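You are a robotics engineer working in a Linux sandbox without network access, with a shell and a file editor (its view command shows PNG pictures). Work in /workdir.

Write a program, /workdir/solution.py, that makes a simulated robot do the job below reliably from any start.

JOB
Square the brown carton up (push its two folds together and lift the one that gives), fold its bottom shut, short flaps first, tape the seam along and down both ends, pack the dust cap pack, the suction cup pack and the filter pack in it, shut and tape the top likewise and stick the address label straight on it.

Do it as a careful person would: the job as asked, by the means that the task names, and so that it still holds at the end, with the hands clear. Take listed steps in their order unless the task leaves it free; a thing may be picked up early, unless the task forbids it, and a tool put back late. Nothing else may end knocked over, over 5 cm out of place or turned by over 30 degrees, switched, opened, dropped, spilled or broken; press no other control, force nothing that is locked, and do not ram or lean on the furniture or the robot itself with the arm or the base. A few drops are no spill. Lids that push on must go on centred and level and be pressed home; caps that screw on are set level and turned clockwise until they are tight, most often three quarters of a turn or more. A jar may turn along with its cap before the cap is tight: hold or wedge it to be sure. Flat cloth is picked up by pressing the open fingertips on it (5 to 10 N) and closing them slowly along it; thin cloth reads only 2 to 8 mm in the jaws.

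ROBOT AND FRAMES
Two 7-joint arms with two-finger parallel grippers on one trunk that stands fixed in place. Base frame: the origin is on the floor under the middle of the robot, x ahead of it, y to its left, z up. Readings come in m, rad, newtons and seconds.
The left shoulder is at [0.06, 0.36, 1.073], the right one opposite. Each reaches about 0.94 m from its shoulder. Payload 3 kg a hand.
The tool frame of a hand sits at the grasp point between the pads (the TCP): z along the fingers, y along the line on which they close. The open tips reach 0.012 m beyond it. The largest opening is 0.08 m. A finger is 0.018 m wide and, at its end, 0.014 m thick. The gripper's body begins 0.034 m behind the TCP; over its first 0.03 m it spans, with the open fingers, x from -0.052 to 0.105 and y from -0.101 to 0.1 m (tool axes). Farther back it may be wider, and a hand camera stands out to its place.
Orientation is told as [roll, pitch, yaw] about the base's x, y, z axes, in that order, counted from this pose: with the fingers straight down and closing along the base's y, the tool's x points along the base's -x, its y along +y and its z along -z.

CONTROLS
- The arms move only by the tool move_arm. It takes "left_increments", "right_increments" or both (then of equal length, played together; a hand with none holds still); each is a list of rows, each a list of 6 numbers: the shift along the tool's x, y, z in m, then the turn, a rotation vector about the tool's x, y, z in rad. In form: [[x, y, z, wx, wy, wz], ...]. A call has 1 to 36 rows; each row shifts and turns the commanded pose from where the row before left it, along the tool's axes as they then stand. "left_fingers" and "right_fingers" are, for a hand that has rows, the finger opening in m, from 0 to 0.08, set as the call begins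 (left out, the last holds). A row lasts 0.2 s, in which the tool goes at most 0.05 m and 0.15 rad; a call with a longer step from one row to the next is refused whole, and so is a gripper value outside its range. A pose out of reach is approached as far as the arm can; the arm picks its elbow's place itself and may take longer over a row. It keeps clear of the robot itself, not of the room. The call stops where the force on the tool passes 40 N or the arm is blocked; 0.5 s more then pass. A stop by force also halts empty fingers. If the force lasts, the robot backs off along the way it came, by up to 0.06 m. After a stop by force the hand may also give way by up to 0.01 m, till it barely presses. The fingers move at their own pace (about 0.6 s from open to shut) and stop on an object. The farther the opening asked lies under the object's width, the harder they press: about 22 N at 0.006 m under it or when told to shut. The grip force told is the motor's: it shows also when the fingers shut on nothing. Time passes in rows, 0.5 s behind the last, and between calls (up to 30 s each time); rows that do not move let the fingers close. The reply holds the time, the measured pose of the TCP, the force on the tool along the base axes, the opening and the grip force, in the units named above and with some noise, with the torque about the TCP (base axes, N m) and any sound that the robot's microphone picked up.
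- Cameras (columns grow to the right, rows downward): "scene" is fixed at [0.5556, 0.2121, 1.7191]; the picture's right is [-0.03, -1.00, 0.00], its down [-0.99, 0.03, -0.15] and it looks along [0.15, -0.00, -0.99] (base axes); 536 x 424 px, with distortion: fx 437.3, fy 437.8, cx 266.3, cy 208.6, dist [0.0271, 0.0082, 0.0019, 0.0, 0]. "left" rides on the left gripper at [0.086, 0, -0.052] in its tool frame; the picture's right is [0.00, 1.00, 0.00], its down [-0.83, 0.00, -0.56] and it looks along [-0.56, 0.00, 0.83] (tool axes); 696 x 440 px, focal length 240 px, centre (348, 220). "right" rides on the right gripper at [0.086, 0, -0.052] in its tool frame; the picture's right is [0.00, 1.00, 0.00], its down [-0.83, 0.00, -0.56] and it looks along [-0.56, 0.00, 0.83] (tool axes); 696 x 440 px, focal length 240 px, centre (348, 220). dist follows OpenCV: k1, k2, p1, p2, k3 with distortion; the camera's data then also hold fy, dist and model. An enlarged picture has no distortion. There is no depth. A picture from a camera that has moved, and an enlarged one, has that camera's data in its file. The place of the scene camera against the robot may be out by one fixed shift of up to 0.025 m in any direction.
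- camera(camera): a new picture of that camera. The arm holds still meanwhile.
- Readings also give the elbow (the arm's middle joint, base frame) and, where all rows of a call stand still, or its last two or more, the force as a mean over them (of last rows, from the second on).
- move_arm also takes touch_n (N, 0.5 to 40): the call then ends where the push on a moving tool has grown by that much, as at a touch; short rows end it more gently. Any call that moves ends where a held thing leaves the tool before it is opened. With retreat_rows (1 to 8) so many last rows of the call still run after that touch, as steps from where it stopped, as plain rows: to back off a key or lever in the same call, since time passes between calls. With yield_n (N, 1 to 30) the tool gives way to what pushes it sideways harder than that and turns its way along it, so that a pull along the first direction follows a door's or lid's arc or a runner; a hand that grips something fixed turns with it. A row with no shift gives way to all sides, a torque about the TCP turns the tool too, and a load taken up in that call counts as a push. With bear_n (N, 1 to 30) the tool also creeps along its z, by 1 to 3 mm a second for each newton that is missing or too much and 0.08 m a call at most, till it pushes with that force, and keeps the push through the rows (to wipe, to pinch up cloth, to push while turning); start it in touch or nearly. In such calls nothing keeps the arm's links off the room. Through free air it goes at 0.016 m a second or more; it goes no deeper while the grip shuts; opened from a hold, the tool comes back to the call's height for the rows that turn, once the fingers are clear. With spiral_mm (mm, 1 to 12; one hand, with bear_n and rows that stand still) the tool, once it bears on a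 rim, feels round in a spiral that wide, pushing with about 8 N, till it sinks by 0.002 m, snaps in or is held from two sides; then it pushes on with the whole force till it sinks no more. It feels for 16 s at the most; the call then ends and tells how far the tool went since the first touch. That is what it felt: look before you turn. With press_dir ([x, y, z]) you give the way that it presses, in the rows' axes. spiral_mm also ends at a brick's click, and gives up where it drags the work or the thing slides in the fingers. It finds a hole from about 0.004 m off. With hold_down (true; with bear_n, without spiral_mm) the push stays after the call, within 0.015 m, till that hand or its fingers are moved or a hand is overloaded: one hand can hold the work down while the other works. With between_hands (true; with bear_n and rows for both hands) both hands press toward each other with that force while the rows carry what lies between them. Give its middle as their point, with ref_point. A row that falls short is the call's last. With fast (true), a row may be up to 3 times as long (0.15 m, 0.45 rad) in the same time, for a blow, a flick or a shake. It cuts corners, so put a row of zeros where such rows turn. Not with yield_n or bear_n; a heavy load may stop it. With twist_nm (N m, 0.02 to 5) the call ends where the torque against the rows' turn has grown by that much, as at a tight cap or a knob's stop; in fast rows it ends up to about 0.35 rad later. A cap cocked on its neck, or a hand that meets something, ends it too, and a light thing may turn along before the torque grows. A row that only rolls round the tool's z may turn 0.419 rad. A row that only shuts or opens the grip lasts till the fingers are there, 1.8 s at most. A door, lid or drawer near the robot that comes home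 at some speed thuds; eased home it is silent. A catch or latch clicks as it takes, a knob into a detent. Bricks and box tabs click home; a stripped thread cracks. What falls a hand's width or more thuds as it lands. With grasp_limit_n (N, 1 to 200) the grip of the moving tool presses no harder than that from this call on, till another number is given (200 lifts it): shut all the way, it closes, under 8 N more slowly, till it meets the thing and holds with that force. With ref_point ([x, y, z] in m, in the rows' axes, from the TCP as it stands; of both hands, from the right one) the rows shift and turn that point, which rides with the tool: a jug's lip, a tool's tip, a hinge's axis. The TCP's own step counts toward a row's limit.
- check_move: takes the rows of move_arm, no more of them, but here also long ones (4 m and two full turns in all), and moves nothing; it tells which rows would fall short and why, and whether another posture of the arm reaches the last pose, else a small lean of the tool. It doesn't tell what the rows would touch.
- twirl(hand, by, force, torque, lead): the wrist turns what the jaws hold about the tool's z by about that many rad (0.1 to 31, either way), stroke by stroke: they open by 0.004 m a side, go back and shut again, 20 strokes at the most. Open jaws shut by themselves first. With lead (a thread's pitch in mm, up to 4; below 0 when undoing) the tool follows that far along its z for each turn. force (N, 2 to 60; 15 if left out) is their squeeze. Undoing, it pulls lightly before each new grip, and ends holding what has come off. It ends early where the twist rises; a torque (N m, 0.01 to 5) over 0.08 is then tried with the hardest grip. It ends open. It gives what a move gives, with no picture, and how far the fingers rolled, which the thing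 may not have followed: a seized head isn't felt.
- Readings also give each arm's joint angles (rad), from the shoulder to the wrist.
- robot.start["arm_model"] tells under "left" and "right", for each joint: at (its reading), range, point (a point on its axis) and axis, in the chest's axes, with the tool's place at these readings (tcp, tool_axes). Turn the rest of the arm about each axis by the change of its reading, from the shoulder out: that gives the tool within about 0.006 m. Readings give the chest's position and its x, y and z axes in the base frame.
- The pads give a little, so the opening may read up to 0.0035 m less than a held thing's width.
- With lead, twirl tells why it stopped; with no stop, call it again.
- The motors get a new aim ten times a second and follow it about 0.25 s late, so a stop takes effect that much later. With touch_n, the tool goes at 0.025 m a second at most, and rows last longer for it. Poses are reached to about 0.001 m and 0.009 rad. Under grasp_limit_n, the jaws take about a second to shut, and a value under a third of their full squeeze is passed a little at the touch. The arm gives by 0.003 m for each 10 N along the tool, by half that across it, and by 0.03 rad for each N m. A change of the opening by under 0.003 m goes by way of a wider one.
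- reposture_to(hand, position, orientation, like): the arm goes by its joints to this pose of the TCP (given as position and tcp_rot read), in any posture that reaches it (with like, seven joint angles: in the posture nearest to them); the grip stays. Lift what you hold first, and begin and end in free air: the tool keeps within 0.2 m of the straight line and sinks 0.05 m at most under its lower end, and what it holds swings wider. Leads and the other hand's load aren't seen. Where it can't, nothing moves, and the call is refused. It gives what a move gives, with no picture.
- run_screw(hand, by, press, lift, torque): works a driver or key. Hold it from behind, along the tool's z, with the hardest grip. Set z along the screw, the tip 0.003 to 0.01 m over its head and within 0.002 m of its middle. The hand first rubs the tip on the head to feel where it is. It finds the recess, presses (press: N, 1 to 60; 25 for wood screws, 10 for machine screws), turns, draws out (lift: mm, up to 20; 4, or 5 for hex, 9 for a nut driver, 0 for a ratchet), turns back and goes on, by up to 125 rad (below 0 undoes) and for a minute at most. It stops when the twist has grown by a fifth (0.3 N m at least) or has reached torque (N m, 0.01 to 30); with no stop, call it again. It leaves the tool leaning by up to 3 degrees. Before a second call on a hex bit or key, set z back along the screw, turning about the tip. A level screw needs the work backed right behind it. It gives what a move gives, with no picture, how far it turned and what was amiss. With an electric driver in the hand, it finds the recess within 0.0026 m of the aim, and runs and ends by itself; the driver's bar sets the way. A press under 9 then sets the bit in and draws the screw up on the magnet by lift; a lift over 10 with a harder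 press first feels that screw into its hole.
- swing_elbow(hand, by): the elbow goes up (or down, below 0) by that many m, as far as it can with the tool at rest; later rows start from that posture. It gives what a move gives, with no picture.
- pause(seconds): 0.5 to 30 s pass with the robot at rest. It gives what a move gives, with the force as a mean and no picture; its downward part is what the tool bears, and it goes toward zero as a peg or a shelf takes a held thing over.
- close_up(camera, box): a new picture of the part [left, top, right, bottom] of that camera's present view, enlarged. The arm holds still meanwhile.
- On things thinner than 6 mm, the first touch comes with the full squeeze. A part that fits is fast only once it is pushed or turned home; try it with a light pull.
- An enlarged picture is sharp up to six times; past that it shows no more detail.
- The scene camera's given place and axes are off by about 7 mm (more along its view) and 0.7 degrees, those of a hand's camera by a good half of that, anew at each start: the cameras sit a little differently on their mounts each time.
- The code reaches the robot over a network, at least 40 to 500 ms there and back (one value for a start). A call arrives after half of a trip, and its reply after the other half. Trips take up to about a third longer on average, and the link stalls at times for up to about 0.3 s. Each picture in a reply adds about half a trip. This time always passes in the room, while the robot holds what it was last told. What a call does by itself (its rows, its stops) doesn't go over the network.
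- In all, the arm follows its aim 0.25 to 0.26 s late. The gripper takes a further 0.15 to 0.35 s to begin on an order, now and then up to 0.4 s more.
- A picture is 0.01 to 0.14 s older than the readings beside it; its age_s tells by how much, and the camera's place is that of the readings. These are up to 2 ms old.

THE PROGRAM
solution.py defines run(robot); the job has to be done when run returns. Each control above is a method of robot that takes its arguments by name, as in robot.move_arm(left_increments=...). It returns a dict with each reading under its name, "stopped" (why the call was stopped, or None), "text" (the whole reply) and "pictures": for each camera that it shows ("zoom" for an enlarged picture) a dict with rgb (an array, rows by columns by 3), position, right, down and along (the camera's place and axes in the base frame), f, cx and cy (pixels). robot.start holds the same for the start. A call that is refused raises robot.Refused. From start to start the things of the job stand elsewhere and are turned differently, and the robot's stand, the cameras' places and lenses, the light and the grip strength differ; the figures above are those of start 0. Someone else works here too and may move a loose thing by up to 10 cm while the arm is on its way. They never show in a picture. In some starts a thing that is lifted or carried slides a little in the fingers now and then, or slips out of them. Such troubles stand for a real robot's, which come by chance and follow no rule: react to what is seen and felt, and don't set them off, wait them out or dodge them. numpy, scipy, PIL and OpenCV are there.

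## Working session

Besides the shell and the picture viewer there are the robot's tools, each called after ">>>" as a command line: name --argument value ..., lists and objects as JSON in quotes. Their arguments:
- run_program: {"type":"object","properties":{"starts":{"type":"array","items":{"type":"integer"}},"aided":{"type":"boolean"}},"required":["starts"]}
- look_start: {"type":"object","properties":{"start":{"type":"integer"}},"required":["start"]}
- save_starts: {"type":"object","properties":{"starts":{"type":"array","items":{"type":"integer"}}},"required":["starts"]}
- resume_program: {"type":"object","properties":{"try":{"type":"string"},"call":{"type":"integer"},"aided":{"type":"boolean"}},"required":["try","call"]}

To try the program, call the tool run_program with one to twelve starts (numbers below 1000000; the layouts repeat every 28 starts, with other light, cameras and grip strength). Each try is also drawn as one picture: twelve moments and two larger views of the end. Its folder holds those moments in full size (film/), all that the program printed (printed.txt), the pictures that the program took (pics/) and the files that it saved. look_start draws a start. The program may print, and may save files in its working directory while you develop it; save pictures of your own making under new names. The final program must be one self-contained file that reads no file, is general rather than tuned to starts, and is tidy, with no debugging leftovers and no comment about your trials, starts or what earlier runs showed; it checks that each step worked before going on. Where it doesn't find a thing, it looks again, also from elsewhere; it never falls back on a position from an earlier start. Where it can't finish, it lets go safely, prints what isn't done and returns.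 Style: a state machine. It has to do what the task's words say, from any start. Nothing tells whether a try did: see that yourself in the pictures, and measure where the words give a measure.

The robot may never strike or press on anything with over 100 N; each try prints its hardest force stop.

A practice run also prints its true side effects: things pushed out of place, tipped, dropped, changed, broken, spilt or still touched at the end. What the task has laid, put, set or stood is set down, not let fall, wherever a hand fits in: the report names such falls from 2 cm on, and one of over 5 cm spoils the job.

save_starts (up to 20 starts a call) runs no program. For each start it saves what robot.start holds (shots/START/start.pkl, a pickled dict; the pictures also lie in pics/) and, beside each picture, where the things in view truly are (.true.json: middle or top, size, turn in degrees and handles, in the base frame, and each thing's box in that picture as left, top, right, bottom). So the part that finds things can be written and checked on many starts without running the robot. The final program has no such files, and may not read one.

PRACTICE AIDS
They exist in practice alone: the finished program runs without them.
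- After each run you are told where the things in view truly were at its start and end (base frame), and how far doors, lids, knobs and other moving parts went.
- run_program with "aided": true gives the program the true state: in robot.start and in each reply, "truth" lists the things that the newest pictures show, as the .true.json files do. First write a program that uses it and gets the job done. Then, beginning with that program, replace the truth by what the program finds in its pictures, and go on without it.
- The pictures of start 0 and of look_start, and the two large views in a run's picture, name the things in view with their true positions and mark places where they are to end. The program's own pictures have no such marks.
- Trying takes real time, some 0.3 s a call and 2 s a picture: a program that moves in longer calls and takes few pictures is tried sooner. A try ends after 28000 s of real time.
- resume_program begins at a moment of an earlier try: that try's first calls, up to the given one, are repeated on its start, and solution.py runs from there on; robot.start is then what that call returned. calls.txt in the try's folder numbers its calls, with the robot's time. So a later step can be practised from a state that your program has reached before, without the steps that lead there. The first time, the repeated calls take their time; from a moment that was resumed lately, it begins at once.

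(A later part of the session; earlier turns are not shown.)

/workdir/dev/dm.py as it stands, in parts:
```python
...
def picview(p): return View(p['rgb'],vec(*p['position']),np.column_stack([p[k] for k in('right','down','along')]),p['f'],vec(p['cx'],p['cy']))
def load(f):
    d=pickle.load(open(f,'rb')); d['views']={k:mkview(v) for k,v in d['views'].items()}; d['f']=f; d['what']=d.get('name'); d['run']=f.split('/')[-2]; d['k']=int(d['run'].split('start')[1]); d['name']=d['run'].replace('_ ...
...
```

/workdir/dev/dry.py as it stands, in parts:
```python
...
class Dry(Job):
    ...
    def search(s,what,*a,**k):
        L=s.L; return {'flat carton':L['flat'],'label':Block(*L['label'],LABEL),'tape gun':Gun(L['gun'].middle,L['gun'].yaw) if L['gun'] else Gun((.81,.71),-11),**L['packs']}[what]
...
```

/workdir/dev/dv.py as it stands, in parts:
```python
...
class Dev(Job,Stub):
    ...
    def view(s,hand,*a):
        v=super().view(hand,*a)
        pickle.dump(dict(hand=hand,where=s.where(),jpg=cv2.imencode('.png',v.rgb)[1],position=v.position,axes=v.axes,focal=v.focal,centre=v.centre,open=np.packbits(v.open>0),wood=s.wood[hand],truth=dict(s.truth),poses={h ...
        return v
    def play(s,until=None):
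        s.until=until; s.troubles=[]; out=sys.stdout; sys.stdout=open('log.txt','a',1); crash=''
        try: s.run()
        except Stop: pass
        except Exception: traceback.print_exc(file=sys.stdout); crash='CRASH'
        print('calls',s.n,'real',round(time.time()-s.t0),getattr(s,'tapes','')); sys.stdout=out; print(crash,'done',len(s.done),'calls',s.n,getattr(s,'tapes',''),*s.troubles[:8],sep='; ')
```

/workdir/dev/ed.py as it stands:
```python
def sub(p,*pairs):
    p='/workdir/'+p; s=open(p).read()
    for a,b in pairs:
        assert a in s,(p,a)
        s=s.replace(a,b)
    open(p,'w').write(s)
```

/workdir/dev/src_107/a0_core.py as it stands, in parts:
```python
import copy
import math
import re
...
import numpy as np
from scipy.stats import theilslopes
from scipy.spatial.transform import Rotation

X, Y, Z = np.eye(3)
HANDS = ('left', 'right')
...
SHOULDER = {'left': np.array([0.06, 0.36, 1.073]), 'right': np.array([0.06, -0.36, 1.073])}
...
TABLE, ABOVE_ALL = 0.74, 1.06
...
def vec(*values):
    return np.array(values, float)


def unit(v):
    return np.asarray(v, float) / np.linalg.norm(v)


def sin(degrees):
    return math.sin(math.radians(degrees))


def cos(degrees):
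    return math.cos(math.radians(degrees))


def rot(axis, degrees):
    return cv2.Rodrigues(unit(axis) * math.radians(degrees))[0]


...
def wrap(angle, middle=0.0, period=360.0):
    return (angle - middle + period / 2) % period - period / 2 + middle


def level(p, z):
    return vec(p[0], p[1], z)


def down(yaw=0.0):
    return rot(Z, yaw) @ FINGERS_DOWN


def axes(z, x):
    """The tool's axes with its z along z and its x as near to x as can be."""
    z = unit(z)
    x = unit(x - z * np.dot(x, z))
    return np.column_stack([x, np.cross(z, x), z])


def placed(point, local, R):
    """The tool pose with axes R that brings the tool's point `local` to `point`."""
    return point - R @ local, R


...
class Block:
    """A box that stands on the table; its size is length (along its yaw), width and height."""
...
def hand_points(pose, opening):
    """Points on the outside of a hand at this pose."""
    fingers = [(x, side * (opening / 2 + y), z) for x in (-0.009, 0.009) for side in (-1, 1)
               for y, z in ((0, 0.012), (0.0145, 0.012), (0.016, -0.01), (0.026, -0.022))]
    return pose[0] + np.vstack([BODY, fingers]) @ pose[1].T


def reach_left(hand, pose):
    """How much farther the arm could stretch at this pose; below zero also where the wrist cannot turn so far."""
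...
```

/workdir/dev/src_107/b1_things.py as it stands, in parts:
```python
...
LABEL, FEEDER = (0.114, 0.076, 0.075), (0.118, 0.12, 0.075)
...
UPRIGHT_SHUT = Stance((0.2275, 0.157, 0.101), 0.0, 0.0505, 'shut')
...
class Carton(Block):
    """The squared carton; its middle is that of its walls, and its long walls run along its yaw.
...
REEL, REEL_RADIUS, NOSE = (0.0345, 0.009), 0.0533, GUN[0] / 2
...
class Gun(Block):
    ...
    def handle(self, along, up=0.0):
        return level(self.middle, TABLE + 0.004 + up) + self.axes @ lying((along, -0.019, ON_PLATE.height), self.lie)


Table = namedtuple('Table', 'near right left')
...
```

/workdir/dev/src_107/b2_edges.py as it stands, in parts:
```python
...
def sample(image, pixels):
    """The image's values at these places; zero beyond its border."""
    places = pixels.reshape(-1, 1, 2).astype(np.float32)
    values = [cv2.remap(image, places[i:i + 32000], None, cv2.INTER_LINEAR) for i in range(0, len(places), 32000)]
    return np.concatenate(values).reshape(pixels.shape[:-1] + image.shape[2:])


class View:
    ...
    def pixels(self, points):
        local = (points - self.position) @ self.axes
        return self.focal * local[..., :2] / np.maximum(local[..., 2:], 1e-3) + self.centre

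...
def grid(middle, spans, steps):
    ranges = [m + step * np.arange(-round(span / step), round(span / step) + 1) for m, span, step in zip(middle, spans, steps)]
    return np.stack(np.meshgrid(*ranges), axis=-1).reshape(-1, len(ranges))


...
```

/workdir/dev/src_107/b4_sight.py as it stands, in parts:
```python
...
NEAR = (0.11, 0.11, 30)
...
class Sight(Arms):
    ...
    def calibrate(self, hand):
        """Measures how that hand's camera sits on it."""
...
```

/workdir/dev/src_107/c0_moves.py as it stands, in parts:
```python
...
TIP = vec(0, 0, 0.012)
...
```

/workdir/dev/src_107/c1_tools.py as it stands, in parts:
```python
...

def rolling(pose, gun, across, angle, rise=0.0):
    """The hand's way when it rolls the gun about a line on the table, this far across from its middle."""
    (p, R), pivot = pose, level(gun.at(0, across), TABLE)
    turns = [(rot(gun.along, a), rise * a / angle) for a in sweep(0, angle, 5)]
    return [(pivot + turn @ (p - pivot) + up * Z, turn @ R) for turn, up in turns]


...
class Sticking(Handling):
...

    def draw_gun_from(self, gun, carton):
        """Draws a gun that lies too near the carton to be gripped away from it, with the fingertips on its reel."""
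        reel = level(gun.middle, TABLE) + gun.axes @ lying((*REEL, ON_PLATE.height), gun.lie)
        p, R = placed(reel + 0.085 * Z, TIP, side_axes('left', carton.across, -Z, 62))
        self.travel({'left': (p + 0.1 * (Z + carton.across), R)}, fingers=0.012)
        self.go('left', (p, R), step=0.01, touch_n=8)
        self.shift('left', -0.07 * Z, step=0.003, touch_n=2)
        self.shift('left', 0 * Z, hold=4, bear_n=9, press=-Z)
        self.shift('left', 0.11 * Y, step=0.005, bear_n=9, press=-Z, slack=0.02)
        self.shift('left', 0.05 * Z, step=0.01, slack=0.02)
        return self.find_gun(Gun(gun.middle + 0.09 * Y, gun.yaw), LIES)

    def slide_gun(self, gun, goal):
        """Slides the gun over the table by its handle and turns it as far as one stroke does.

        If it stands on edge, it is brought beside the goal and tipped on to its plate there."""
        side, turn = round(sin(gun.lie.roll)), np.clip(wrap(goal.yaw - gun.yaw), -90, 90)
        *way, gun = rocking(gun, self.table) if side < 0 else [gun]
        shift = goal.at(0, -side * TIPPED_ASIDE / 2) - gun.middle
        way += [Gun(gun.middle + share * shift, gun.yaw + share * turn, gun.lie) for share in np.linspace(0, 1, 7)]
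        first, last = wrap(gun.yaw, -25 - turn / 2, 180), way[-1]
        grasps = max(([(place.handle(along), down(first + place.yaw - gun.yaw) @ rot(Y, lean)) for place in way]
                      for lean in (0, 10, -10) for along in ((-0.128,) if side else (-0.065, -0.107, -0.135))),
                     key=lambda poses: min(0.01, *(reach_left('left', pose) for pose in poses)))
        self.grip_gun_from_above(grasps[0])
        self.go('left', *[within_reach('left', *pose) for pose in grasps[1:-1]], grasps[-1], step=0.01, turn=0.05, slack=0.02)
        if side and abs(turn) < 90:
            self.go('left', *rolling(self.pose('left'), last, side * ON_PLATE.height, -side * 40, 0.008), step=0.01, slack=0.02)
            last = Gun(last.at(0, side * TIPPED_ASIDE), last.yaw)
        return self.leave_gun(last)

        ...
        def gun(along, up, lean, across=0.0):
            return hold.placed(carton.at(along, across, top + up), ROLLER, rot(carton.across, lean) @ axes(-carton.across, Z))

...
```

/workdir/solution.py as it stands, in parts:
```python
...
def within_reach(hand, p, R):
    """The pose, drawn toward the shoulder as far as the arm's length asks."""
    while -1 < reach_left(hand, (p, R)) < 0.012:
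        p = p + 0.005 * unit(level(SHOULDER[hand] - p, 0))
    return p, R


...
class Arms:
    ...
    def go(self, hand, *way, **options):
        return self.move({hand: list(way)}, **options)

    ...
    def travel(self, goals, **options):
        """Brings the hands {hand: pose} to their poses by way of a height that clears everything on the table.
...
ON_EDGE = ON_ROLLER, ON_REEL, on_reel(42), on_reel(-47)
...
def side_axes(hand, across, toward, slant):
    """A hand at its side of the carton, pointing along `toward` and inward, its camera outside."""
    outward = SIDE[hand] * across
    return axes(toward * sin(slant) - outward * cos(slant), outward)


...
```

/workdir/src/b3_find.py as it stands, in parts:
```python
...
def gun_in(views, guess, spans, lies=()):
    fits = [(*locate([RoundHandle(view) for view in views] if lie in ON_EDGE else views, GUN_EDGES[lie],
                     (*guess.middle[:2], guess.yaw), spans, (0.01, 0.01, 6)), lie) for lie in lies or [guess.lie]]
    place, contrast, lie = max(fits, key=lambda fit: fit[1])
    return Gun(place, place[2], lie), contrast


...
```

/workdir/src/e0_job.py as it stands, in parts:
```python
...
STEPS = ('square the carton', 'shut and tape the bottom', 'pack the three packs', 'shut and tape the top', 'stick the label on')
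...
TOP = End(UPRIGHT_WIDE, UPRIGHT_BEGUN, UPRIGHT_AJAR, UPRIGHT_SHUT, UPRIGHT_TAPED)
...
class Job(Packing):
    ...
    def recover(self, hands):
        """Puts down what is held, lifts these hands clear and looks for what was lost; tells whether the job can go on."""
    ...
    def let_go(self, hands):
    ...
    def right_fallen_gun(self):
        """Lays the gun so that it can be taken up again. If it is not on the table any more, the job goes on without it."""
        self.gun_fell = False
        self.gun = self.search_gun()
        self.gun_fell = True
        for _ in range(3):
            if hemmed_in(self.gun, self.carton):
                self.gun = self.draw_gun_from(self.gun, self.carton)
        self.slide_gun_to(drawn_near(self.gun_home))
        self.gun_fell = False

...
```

View /workdir/view/a.png

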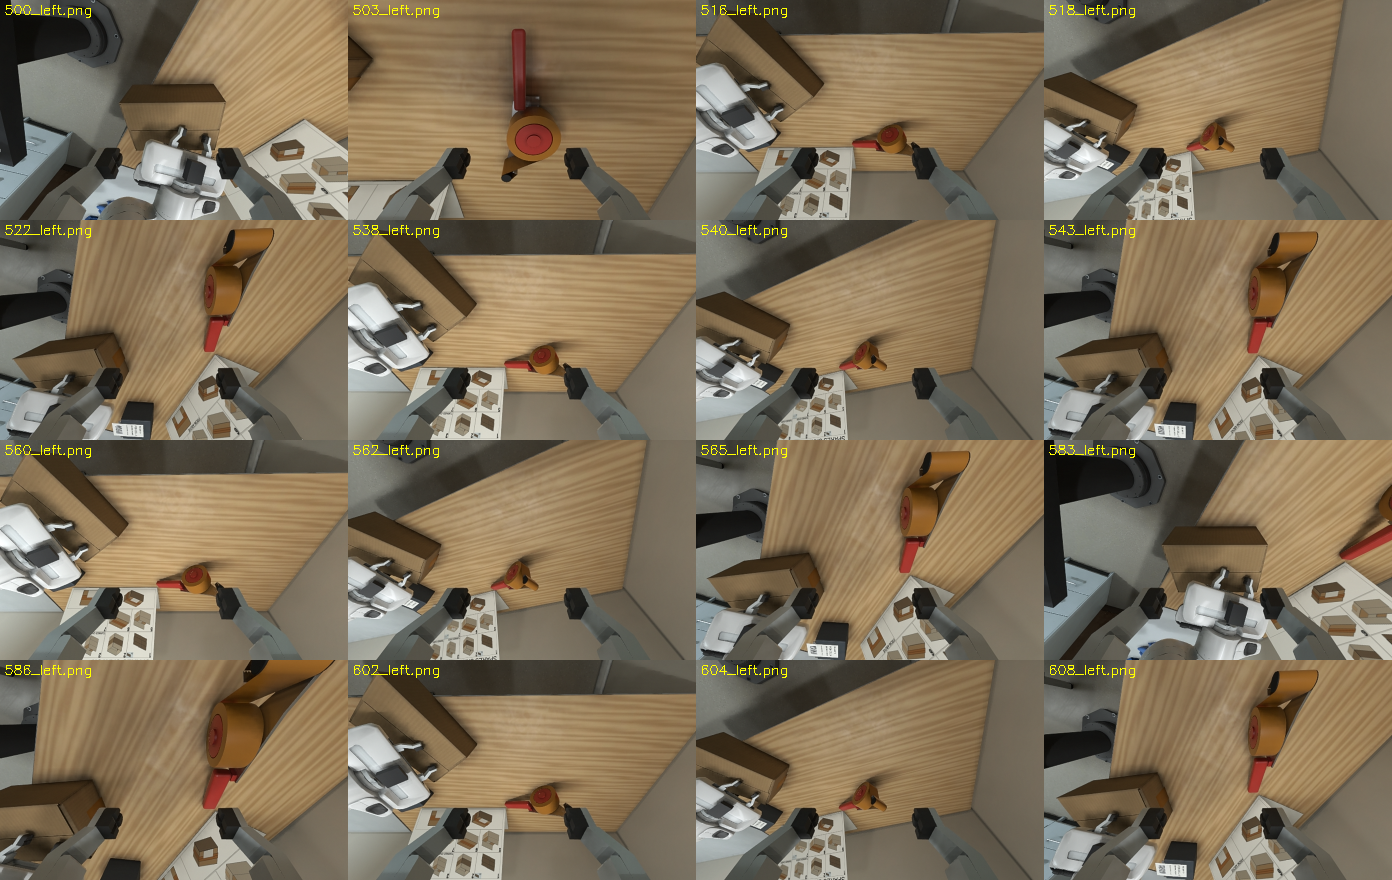

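```bash
cd /workdir; python3 - <<'E'
import sys; sys.path.insert(0,'/workdir/dev')
from dm import *
def pv(n):
    p='/workdir/runs/109_start190/pics/%03d_left'%n; j=json.load(open(p+'.json')); j['rgb']=cv2.imread(p+'.png')[:,:,::-1]; v=picview(j); v.colour-=np.float32([0,.26,.4]); return v
for n in (522,586):
    g,c=gun_in([pv(n)],Gun((.92,.55),80),NEAR); print(g.middle,g.yaw,c)
for al in (-0.065,-0.107,-0.135):
    print(al,[round(max(reach_left('left',(g.handle(al),rot(g.along,-roll)@down(wrap(g.yaw,m,180))@rot(Y,l))) for l in(-10,0,10) for m in(-80,60)),3) for roll in(0,10,20,30,40,50)])
reel=level(g.middle,TABLE)+g.axes@vec(*REEL,.058)
out=unit(level(reel-SHOULDER['left'],0))
for s in (90,70,60,50,40,30):
    R=axes(-Z*sin(s)+out*cos(s),-out); R2=axes(-Z*sin(s)+out*cos(s),np.cross(Z,out))
    print(s,[ (round(reach_left('left',placed(reel,TIP,r)),3), round(hand_points(placed(reel,TIP,r),.012)[:,2].min()-TABLE,3)) for r in (R,R2)])
E
grep -h "FIT.*gun_in" runs/09[5-9]_*/log.txt runs/10[0-7]_*/log.txt | grep "gun_in  2" | sed 's/cpu.*roll/roll/' | cut -c1-90 | awk '{$1="";$2="";$3="";$4=""; print}' | sort -u | sort -t'[' -k2 | tail -40
```

```text
[0.907 0.526 0.769] 106.68419742584229 0.20313679238874086
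[0.907 0.523 0.769] 106.65587866306305 0.19465771520273578
-0.065 [-0.088, -0.056, -0.03, -0.011, 0.0, 0.003]
-0.107 [-0.094, -0.063, -0.038, -0.018, -0.007, -0.005]
-0.135 [-0.1, -0.069, -0.043, -0.025, -0.013, -0.011]
90 [(-0.05, np.float64(0.058)), (-0.05, np.float64(0.058))]
70 [(0.016, np.float64(0.055)), (0.016, np.float64(0.051))]
60 [(0.039, np.float64(0.054)), (0.039, np.float64(0.047))]
50 [(0.054, np.float64(0.044)), (0.054, np.float64(0.028))]
40 [(0.06, np.float64(0.024)), (0.06, np.float64(0.009))]
30 [(0.055, np.float64(0.003)), (0.055, np.float64(-0.007))]
    [0.734 0.57 ] 50.6 [0.59] roll 0 tilt 0 err [-3. -0.3 0.6]
    [0.736 0.569] 72.3 [0.56] roll 0 tilt 0 err [-4. -0.9 0.3]
    [0.742 0.578] 63.8 [0.59] roll 0 tilt 0 err [-6.1 2.5 0.8]
    [0.742 0.582] 6.4 [0.55] roll 0 tilt 0 err [ 0.7 0.8 -0.6]
    [0.75 0.658] -26.7 [0.58] roll 0 tilt 0 err [ 1.4 -1.2 -0.7]
    [0.75 0.664] 13.5 [0.29] roll -90 tilt 90 err [ 8.9 9. -1.5]
    [0.753 0.422] 12.4 [0.44] roll 180 tilt -1 err [ 40.8 -203.2 -1.6]
    [0.754 0.603] 32.3 [0.62] roll 0 tilt 0 err [-1.4 1.3 0.3]
    [0.755 0.668] 10.3 [0.3] roll -90 tilt 90 err [ 8.5 7.1 -0.7]
    [0.756 0.568] 101.6 [0.53] roll -90 tilt 90 err [-0.1 -9.3 -0.4]
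    [0.757 0.562] 60.5 [0.6] roll 0 tilt 0 err [0.3 0.6 0.5]
    [0.757 0.604] -9.5 [0.61] roll 0 tilt 0 err [-0.3 1.1 -0.5]
    [0.765 0.585] -24.8 [0.61] roll 0 tilt 0 err [-2.6 3.8 -0.8]
    [0.767 0.572] 71.3 [0.6] roll 0 tilt 0 err [-0.6 1.1 1.3]
    [0.77 0.617] 3.6 [0.62] roll 0 tilt 0 err [-4. 4. 0.6]
    [0.777 0.579] 17.0 [0.63] roll 0 tilt 0 err [-3.7 1. 0. ]
    [0.784 0.569] -139.1 [0.62] roll 0 tilt 77 err [ 41. -79.3 22.9]
    [0.789 0.571] 41.1 [0.61] roll 0 tilt 0 err [-6.2 3.3 1.1]
    [0.792 0.596] 80.8 [0.57] roll 0 tilt 0 err [-3.2 0.8 0.8]
    [0.799 0.573] 39.6 [0.34] roll -90 tilt -1 err [ 89.1 3.1 -32.4]
    [0.803 0.575] 24.4 [0.61] roll 0 tilt 0 err [-5.5 3. 0.4]
    [0.804 0.523] 43.4 [0.6] roll 0 tilt -1 err [ 44.4 -147.2 -28.6]
    [0.81 0.596] 43.2 [0.6] roll 0 tilt 0 err [-1.2 -1.7 0.2]
    [0.821 0.379] -153.1 [0.43] roll 180 tilt 176 err [-4.1 4.6 0.9]
    [0.821 0.379] -156.5 [0.42] roll 180 tilt 78 err [ 78.3 -247.5 4.5]
    [0.822 0.381] -151.5 [0.43] roll 180 tilt 176 err [-3.7 4.5 0.5]
    [0.823 0.384] -149.8 [0.43] roll 180 tilt 176 err [-4.6 4.2 0.2]
    [0.824 0.383] -150.3 [0.44] roll 180 tilt 176 err [-4. 3.8 0.7]
    [0.825 0.54 ] 50.1 [0.58] roll 0 tilt 0 err [-4.9 -0.9 0.1]
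    [0.828 0.387] -148.1 [0.43] roll 180 tilt 176 err [-4.1 3.9 0.9]
    [0.83 0.389] -146.5 [0.44] roll 180 tilt 176 err [-4.5 3.6 0.5]
    [0.831 0.393] -145.4 [0.43] roll 180 tilt 176 err [-4.1 4.8 0.6]
    [0.832 0.395] -144.0 [0.44] roll 180 tilt 176 err [-4.5 3.9 0. ]
    [0.834 0.396] -142.8 [0.44] roll 180 tilt 176 err [-4.7 2.7 0.2]
    [0.834 0.399] -140.9 [0.43] roll 180 tilt 176 err [-4.6 3.4 0.1]
    [0.837 0.563] 99.0 [0.48] roll -90 tilt 90 err [ 2.4 -4.3 -1. ]
    [0.951 0.65 ] 142.7 [0.47] roll 0 tilt 0 err [-2.5 -0.9 0.7]
    [0.952 0.65 ] 142.5 [0.47] roll 0 tilt -1 err [196.5 -21.1 71.5]
    [0.952 0.65 ] 142.9 [0.47] roll 0 tilt 0 err [-1.7 -0.9 0.9]
    [0.983 0.436] 102.3 [0.17] roll 90 tilt 67 err [ 233.1 -259.5 56.3]
```

```bash
cd /workdir; cat > /tmp/e.py <<'E'
import sys; sys.path.insert(0,'/workdir/dev')
from ed import sub
sub('src/c1_tools.py',
("def rolling(pose,",'''def sliding_grasps(gun):
    """The ways to hold the gun while it slides: the place along its handle, and the hand's lean."""
    return [(along, lean) for lean in (0, 10, -10) for along in ((-0.128,) if gun.lie in ON_EDGE else (-0.065, -0.107, -0.135))]


def beyond_reach(gun):
    return all(reach_left('left', (gun.handle(along), down(wrap(gun.yaw, -25, 180)) @ rot(Y, lean))) < 0.002
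               for along, lean in sliding_grasps(gun))


def rolling(pose,'''),
('''    def draw_gun_from(self, gun, carton):
        """Draws a gun that lies too near the carton to be gripped away from it, with the fingertips on its reel."""
''','''    def draw_gun(self, gun, way, side):
        """Draws a gun that cannot be gripped where it lies this way, with the fingertips on its reel; the hand leans to that side."""
'''),
("""        p, R = placed(reel + 0.085 * Z, TIP, side_axes('left', carton.across, -Z, 62))
        self.travel({'left': (p + 0.1 * (Z + carton.across), R)}, fingers=0.012)
        self.go('left', (p, R), step=0.01, touch_n=8)
""","""        p, R = within_reach('left', *placed(reel + 0.03 * Z, TIP, side_axes('left', side, -Z, 62)))
        self.travel({'left': (p + 0.155 * Z + 0.1 * side, R)}, fingers=0.012)
        self.go('left', (p + 0.055 * Z, R), step=0.01, touch_n=8)
"""),
("0.11 * Y, step=0.005","0.11 * way, step=0.005"),
("gun.middle + 0.09 * Y","gun.middle + 0.09 * way"),
("""                      for lean in (0, 10, -10) for along in ((-0.128,) if side else (-0.065, -0.107, -0.135))),""","""                      for along, lean in sliding_grasps(gun)),"""))
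sub('src/e0_job.py',
("""                self.gun = self.draw_gun_from(self.gun, self.carton)
""","""                self.gun = self.draw_gun(self.gun, Y, self.carton.across)
            elif beyond_reach(self.gun):
                self.gun = self.draw_gun(self.gun, -X, unit(level(SHOULDER['left'] - self.gun.middle, 0)))
"""))
E
python3 /tmp/e.py; cat runs/103_start151/solution.py | head -40; grep -n "pause" runs/109_start190/calls.txt | head -8; sed -n 80,110p dev/dv.py | cut -c1-220
```

```text
import sys; sys.path.insert(0,'/workdir/dev')
from dv import *
def run(robot):
    s=Dev(robot); d=pickle.load(open('/workdir/runs/102_start151/v212.pkl','rb')); s.carton,s.gun,s.table=d['carton'],d['gun'],d['table']; s.gun_in_hand=True
    try: s.put_gun_down(s.gun)
    except Trouble as e: print(e)
    print(s.reply['text'])
80:80 183.7 s pause
120:120 289.9 s pause
274:274 687.4 s pause
417:417 1029.7 s pause
457:457 1127.0 s pause
        if r['stopped'] and 'as was asked' not in r['stopped']: o.append('STOP '+r['stopped'][:70])
        for l in r['text'].split('\n'):
            if 'leant' in l: o.append(l[:60])
            if 'out of reach' in l and name=='move_arm': o.append('REACH '+l[l.find('('):][:260])
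            if 'heard' in l: o.append(l[:60])
        q=[(h[0],*np.round(s.reply[h+'_joint angles'],2).tolist(),round(s.reply[h+'_elbow'][2],2)) for h in HANDS]
        with open('joints.txt','a') as f: print('#%d'%s.n,o[1],*q[0],*q[1],file=f)
        a=s.angles()
        if a!=s.ang: o.append('{'+a+'}'); s.ang=a
        print(*o); return r
    def angles(s): return ' '.join('%s=%s'%(''.join(w[0] for w in n.split()[2:]),round(t['now'])) for n,t in sorted(s.truth.items()) if 'now' in t and ('flap' in n or 'left' in n) and abs(t['now'])>1.5)
    def view(s,hand,*a):
        v=super().view(hand,*a)
        pickle.dump(dict(hand=hand,where=s.where(),jpg=cv2.imencode('.png',v.rgb)[1],position=v.position,axes=v.axes,focal=v.focal,centre=v.centre,open=np.packbits(v.open>0),wood=s.wood[hand],truth=dict(s.truth),poses={h
        return v
    def play(s,until=None):
        s.until=until; s.troubles=[]; out=sys.stdout; sys.stdout=open('log.txt','a',1); crash=''
        try: s.run()
        except Stop: pass
        except Exception: traceback.print_exc(file=sys.stdout); crash='CRASH'
        print('calls',s.n,'real',round(time.time()-s.t0),getattr(s,'tapes','')); sys.stdout=out; print(crash,'done',len(s.done),'calls',s.n,getattr(s,'tapes',''),*s.troubles[:8],sep='; ')
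```

```bash
cd /workdir; cat > solution.py <<'E'
import sys; sys.path.insert(0,'/workdir/dev')
from dv import *
class R(Dev):
    def survey(s):
        s.table=Table(.53,-.2,1.0); s.spot=vec(.625,.19,0); s.end=TOP; s.carton=Carton((.622,.19),32,UPRIGHT_SHUT)
        s.gun=s.gun_home=Gun((.788,.618),-1); s.label=Block((.843,-.011),20,LABEL); s.done=list(STEPS[:3])
        s.gun_in_hand=True; s.let_go(['left']); s.calibrate('left')
        v=s.view('left'); px=v.pixels(grid((.7,.6,TABLE),(.1,.15,0),(.01,.01,1)))
        s.wood['left']+=np.median(sample(v.colour,px),axis=0)*np.float32([0,1,1]); s.wood['right']+=np.float32([0,.26,.4])
        s.recover(['left']); return 'fetch_gun'
def run(robot): R(robot).play('tape')
E
```

```text
(no output)
```

>>> resume_program --try "109_start190" --call 456 --aided true

```text
start 190: the program ran to its end; ended at 1390 s after 86 calls; force stops 0; side effects: spares carton back top is still touched; spares carton front top is still touched; tape gun is still touched; picture: runs/110_start190/film.png
truly, at the start (base frame, m): dust cap pack middle [0.687, 0.014, 0.76], turned 7.0 degrees; brown carton inside top [0.674, 0.361, 0.818], turned -79.0 degrees; suction cup pack middle [0.856, -0.144, 0.758], turned 124.0 degrees; filter pack middle [0.723, -0.097, 0.756], turned 99.0 degrees; address label middle [0.843, -0.011, 0.815], turned -70.0 degrees; brown carton left bottom flap middle [0.628, 0.387, 0.748], turned to 0.0 degrees (shut 90.0, open 0.0); brown carton front bottom flap middle [0.631, 0.352, 0.742], turned to 0.0 degrees (shut 90.0, open 0.0); brown carton back bottom flap middle [0.66, 0.205, 0.751], turned to 0.0 degrees (shut 90.0, open 0.0); brown carton left wall middle [0.708,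 0.403, 0.748], turned to 2.0 degrees (shut 90.0, open 0.0); brown carton right bottom flap middle [0.671, 0.171, 0.744], turned to -0.0 degrees (shut 90.0, open 0.0); brown carton back wall middle [0.745, 0.222, 0.751], turned to 178.0 degrees (shut 90.0, open 0.0); brown carton right wall middle [0.752, 0.187, 0.744], turned to 2.0 degrees (shut 90.0, open 0.0); brown carton left top flap middle [0.789, 0.42, 0.748], turned to 0.0 degrees (shut 90.0, open 0.0); brown carton front top flap middle [0.8, 0.386, 0.742], turned to 0.0 degrees (shut 90.0, open 0.0); brown carton back top flap middle [0.829, 0.239, 0.751], turned to 0.0 degrees (shut 90.0, open 0.0)
truly, at the end (base frame, m): brown carton middle [0.577, 0.258, 0.79], turned 33.0 degrees; dust cap pack middle [0.682, 0.23, 0.767], turned -55.0 degrees; brown carton inside top [0.619, 0.194, 0.748], turned 33.0 degrees; suction cup pack middle [0.617, 0.199, 0.761], turned 123.0 degrees; filter pack middle [0.618, 0.198, 0.795], turned 123.0 degrees; address label middle [0.843, -0.011, 0.815], turned -70.0 degrees; brown carton right top flap middle [0.684, 0.234, 0.834], turned to 90.0 degrees (shut 90.0, open 0.0); brown carton back top flap middle [0.644, 0.164, 0.838], turned to 90.3 degrees (shut 90.0, open 0.0); red tape gun middle [0.667, 0.521, 1.017], turned -146.0 degrees; brown carton front top flap middle [0.598, 0.226, 0.838], turned to 90.3 degrees (shut 90.0, open 0.0); brown carton right wall middle [0.715, 0.256, 0.79], turned to 88.1 degrees (shut 90.0, open 0.0); brown carton back wall middle [0.665, 0.132, 0.79], turned to 91.9 degrees (shut 90.0, open 0.0); brown carton right bottom flap middle [0.684, 0.234, 0.745], turned to 89.7 degrees (shut 90.0, open 0.0); brown carton left top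 flap middle [0.559, 0.156, 0.834], turned to 90.0 degrees (shut 90.0, open 0.0); brown carton left bottom flap middle [0.559, 0.156, 0.745], turned to 89.7 degrees (shut 90.0, open 0.0); brown carton left wall middle [0.528, 0.134, 0.79], turned to 88.1 degrees (shut 90.0, open 0.0)
truly, parts that move: brown carton left bottom flap turns from 90 (shut) to 0 (open) degrees: 0 at the start, 0 to 127.6 on the way, 89.7 at the end; brown carton front bottom flap turns from 90 (shut) to 0 (open) degrees: 0 at the start, 0 to 90.3 on the way, 90 at the end; brown carton back bottom flap turns from 90 (shut) to 0 (open) degrees: 0 at the start, 0 to 90.3 on the way, 90 at the end; brown carton left wall turns from 90 (shut) to 0 (open) degrees: 2 at the start, 2 to 130.4 on the way, 88.1 at the end; brown carton right bottom flap turns from 90 (shut) to 0 (open) degrees: -0 at the start, -0 to 113 on the way, 89.7 at the end; brown carton back wall turns from 90 (shut) to 0 (open) degrees: 178 at the start, 49.6 to 178 on the way, 91.9 at the end; brown carton right wall turns from 90 (shut) to 0 (open) degrees: 2 at the start, 2 to 130.4 on the way, 88.1 at the end; brown carton left top flap turns from 90 (shut) to 0 (open) degrees: 0 at the start, 0 to 114.4 on the way, 90 at the end
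; done; 3; calls; 86;
```

```bash
cd /workdir; cp dev/solution_108.py solution.py; grep -v "travel\|reposture\|camera" runs/110_start190/log.txt | sed 's/ R(.*g[0-9.]*//' | cut -c1-135 | head -50
```

```text
== #0 survey t=1125 real=0
#1 let_go pause {bbf=90 btf=90 fbf=90 ftf=90 lbf=90 ltf=90 lw=88 rbf=90}
#2 let_go L(363 288 189) F(0.3 0.8 1.1) g12.1
#3 let_go>ease L(153 363 309) F(0.7 0.2 0.4) g12.1
FIT mount_error [ 0.     0.004  0.001 -0.295]
#8 recover>let_go>ease L(154 364 308) F(-0.3 -0.5 -0.5) g79.7
== #9 right_fallen_gun t=1145 real=12
FIT #13 gun_in  2 [0.902 0.527] 116.0 [0.42] cpu 23.3 guess [182. -53. 116.] roll -90 tilt 90 err [-0.6 -0.7 -1. ]
FIT #16 gun_in  1 [0.906 0.522] 117.8 [0.5] cpu 0.8 guess [ 4. -5.  2.] roll -90 tilt 90 err [ 3.4 -5.6  0.8]
#18 recover>right_fallen_gun>draw_gun touch=8 L(414 169 98) F(0.4 0.0 -0.4) g11.9
#19 recover>right_fallen_gun>draw_gun touch=2 L(414 169 85) F(1.0 -0.4 0.6) g11.9
#20 recover>right_fallen_gun>draw_gun bear_=9 L(414 168 72) F(0.2 -0.0 1.4) g11.9
#21 recover>right_fallen_gun>draw_gun bear_=9 L(321 226 45) F(-0.5 0.5 0.3) g11.9
#22 recover>right_fallen_gun>draw_gun L(321 226 95) F(0.1 0.0 0.2) g11.9
FIT #25 gun_in  1 [0.819 0.539] 87.9 [0.48] cpu 0.8 guess [  3.  17. -30.] roll 180 tilt 176 err [-0.7  3.9  0.9]
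FIT #28 gun_in  1 [0.821 0.538] 87.9 [0.48] cpu 0.8 guess [ 2. -1. -0.] roll 180 tilt 176 err [1.2 2.9 0.9]
#30 slide_gun>grip_gun_from_above>grip_gun L(302 147 27) F(-0.1 0.4 0.5) g59.7
#31 slide_gun>grip_gun_from_above>grip_gun touch=8 L(300 145 -19) F(0.1 -0.8 0.3) g59.7
#32 grip_gun_from_above>grip_gun>grip L(300 145 -18) F(-0.0 -0.6 0.8) g22.1
#33 right_fallen_gun>slide_gun_to>slide_gun L(171 258 -18) F(2.2 -0.5 2.3) g21.7
#34 slide_gun>leave_gun>grip L(171 258 -19) F(0.4 0.0 0.4) g60.3
#35 slide_gun_to>slide_gun>leave_gun L(171 258 51) F(-0.8 -0.5 -0.7) g60.3
FIT #42 gun_in  1 [0.675 0.553] 66.3 [0.51] cpu 0.8 guess [-0.  3.  1.] roll 180 tilt 176 err [2.6 3.1 1.3]
#44 turn_gun_over>grip_gun_from_above>grip_gun L(116 219 25) F(0.5 0.5 0.2) g59.8 G0 T-0.02
#45 turn_gun_over>grip_gun_from_above>grip_gun touch=8 L(117 223 -20) F(0.1 -0.6 -0.2) g59.8 G0 T-0.01
#46 grip_gun_from_above>grip_gun>grip L(117 223 -20) F(0.2 -0.7 0.2) g22.1
#47 right_fallen_gun>slide_gun_to>turn_gun_over L(353 383 274) F(0.2 0.6 -4.3) g22.1 G17 T0.16
#48 right_fallen_gun>slide_gun_to>turn_gun_over L(353 381 274) F(-0.1 -0.2 -4.2) g21.7 G17 T0.16
#49 right_fallen_gun>slide_gun_to>turn_gun_over touch=3 L(353 381 238) F(-1.1 0.3 -3.4) g21.7 G18 T0.13
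#50 right_fallen_gun>slide_gun_to>turn_gun_over L(127 227 57) F(-0.5 -0.6 -0.6) g21.9 G18 T-0.18
#51 right_fallen_gun>slide_gun_to>turn_gun_over L(116 221 3) F(-0.5 -0.3 -0.6) g21.9 G18 T-0.18
#52 right_fallen_gun>slide_gun_to>turn_gun_over touch=6 L(118 220 -36) F(-0.3 -0.4 1.4) g21.9 G19 T0.05
#53 turn_gun_over>leave_gun>grip L(117 220 -37) F(0.0 0.0 0.4) g60.0 G0 T0.02
#54 slide_gun_to>turn_gun_over>leave_gun L(116 220 33) F(-1.2 -0.8 -1.0) g60.0 G0 T-0.01
FIT #61 gun_in  1 [0.649 0.58 ] 65.8 [0.6] cpu 0.8 guess [ 9. 12. -0.] roll 0 tilt 0 err [ 2.   3.5 -0.2]
#63 slide_gun>grip_gun_from_above>grip_gun L(187 266 28) F(-0.4 -0.1 0.1) g60.1
#64 slide_gun>grip_gun_from_above>grip_gun touch=8 L(185 263 -17) F(0.2 -0.1 0.1) g60.1
#65 grip_gun_from_above>grip_gun>grip L(185 264 -17) F(-0.0 0.0 0.5) g22.1
#66 right_fallen_gun>slide_gun_to>slide_gun L(304 294 -17) F(1.6 0.8 -0.3) g22.1
#67 slide_gun>leave_gun>grip L(303 294 -17) F(0.1 -0.1 -0.4) g60.0
#68 slide_gun_to>slide_gun>leave_gun L(303 294 53) F(-0.8 0.2 0.2) g60.0
FIT #71 gun_in  1 [0.786 0.618] -0.7 [0.67] cpu 0.8 guess [-2. -0.  0.] roll 0 tilt 0 err [-1.2  1.7  0.3]
== #71 fetch_gun t=1350 real=174
#72 fetch_gun bear_=13
FIT #74 carton_in  1 [0.621 0.199] 33.9 [0.31] cpu 0.3 guess [-1.  9.  2.] shut 0.101 skew -1.5 err [-0.2  3.7  0.8]
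FIT #77 gun_in  1 [0.786 0.618] -0.7 [0.67] cpu 0.2 guess [-0. -0.  0.] roll 0 tilt 0 err [-1.5  1.5  0.3]
#78 fetch_gun>grip_gun L(329 261 29) F(0.5 -0.3 0.5) g41.9
#79 fetch_gun>grip_gun touch=8 L(328 262 -18) F(-0.7 0.4 0.9) g41.9
#80 fetch_gun>grip_gun>grip L(327 262 -18) F(-0.4 0.1 0.3) g21.9
#81 fetch_gun>raise_gun L(447 119 10) F(-0.3 -0.1 0.8) g21.9 T0.26
```

```bash
cd /workdir; cat > /tmp/e.py <<'E'
import sys; sys.path.insert(0,'/workdir/dev')
from ed import sub
sub('src/c1_tools.py',('"""Draws a gun that cannot be gripped where it lies this way, with the fingertips on its reel; the hand leans to that side."""','"""Draws the gun this way, out of a place where it cannot be gripped. The fingertips lie on its reel; the hand leans to the side."""'))
sub('src/a0_core.py',("import copy\nimport math",'''"""Squares a carton up, tapes its bottom shut, packs it, tapes its top shut and labels it.

The state machine is the class Job at the end. It builds on the layers before it: Arms (motion), Sight (the hand cameras),
Handling (the carton), Sticking (tape gun and label) and Packing (the packs)."""

import copy
import math'''),("from scipy.stats import theilslopes\nfrom scipy.spatial.transform import Rotation\n","from scipy.spatial.transform import Rotation\nfrom scipy.stats import theilslopes\n"))
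E
python3 /tmp/e.py; dev/build.sh; cp -r src dev/src_111; python3 - <<'E'
import ast,re,collections
s=open('/workdir/solution.py').read(); t=ast.parse(s)
c=collections.Counter(re.findall(r'\w+',s)); names=set()
for n in ast.walk(t):
    if isinstance(n,(ast.FunctionDef,ast.ClassDef)): names.add(n.name)
    if isinstance(n,ast.Name) and isinstance(n.ctx,ast.Store): names.add(n.id)
    if isinstance(n,ast.alias): names.add(n.asname or n.name)
print('unused',[n for n in names if c[n]<2]); print(max(map(len,s.split('\n'))))
print([l.strip() for l in s.split('\n') if re.search(r'print\(|open\(|truth|pickle|trial|debug',l)])
E
cd /tmp; python3 /workdir/dev/dry.py 2 2>&1 | head -1
```

```text
2159 /workdir/solution.py
unused ['PICTURE']
145
['def push_open(self, flat):', "print(f'{state}: {trouble}')", "print('Not done:', ', '.join(step for step in STEPS if step not in self.done))", "print(f'recovering: {trouble}')", 'self.push_open(self.flat)', "print(f'No tape shows on the {missing}')"]
2; calls; 383; square_carton/r clear 0.012
```

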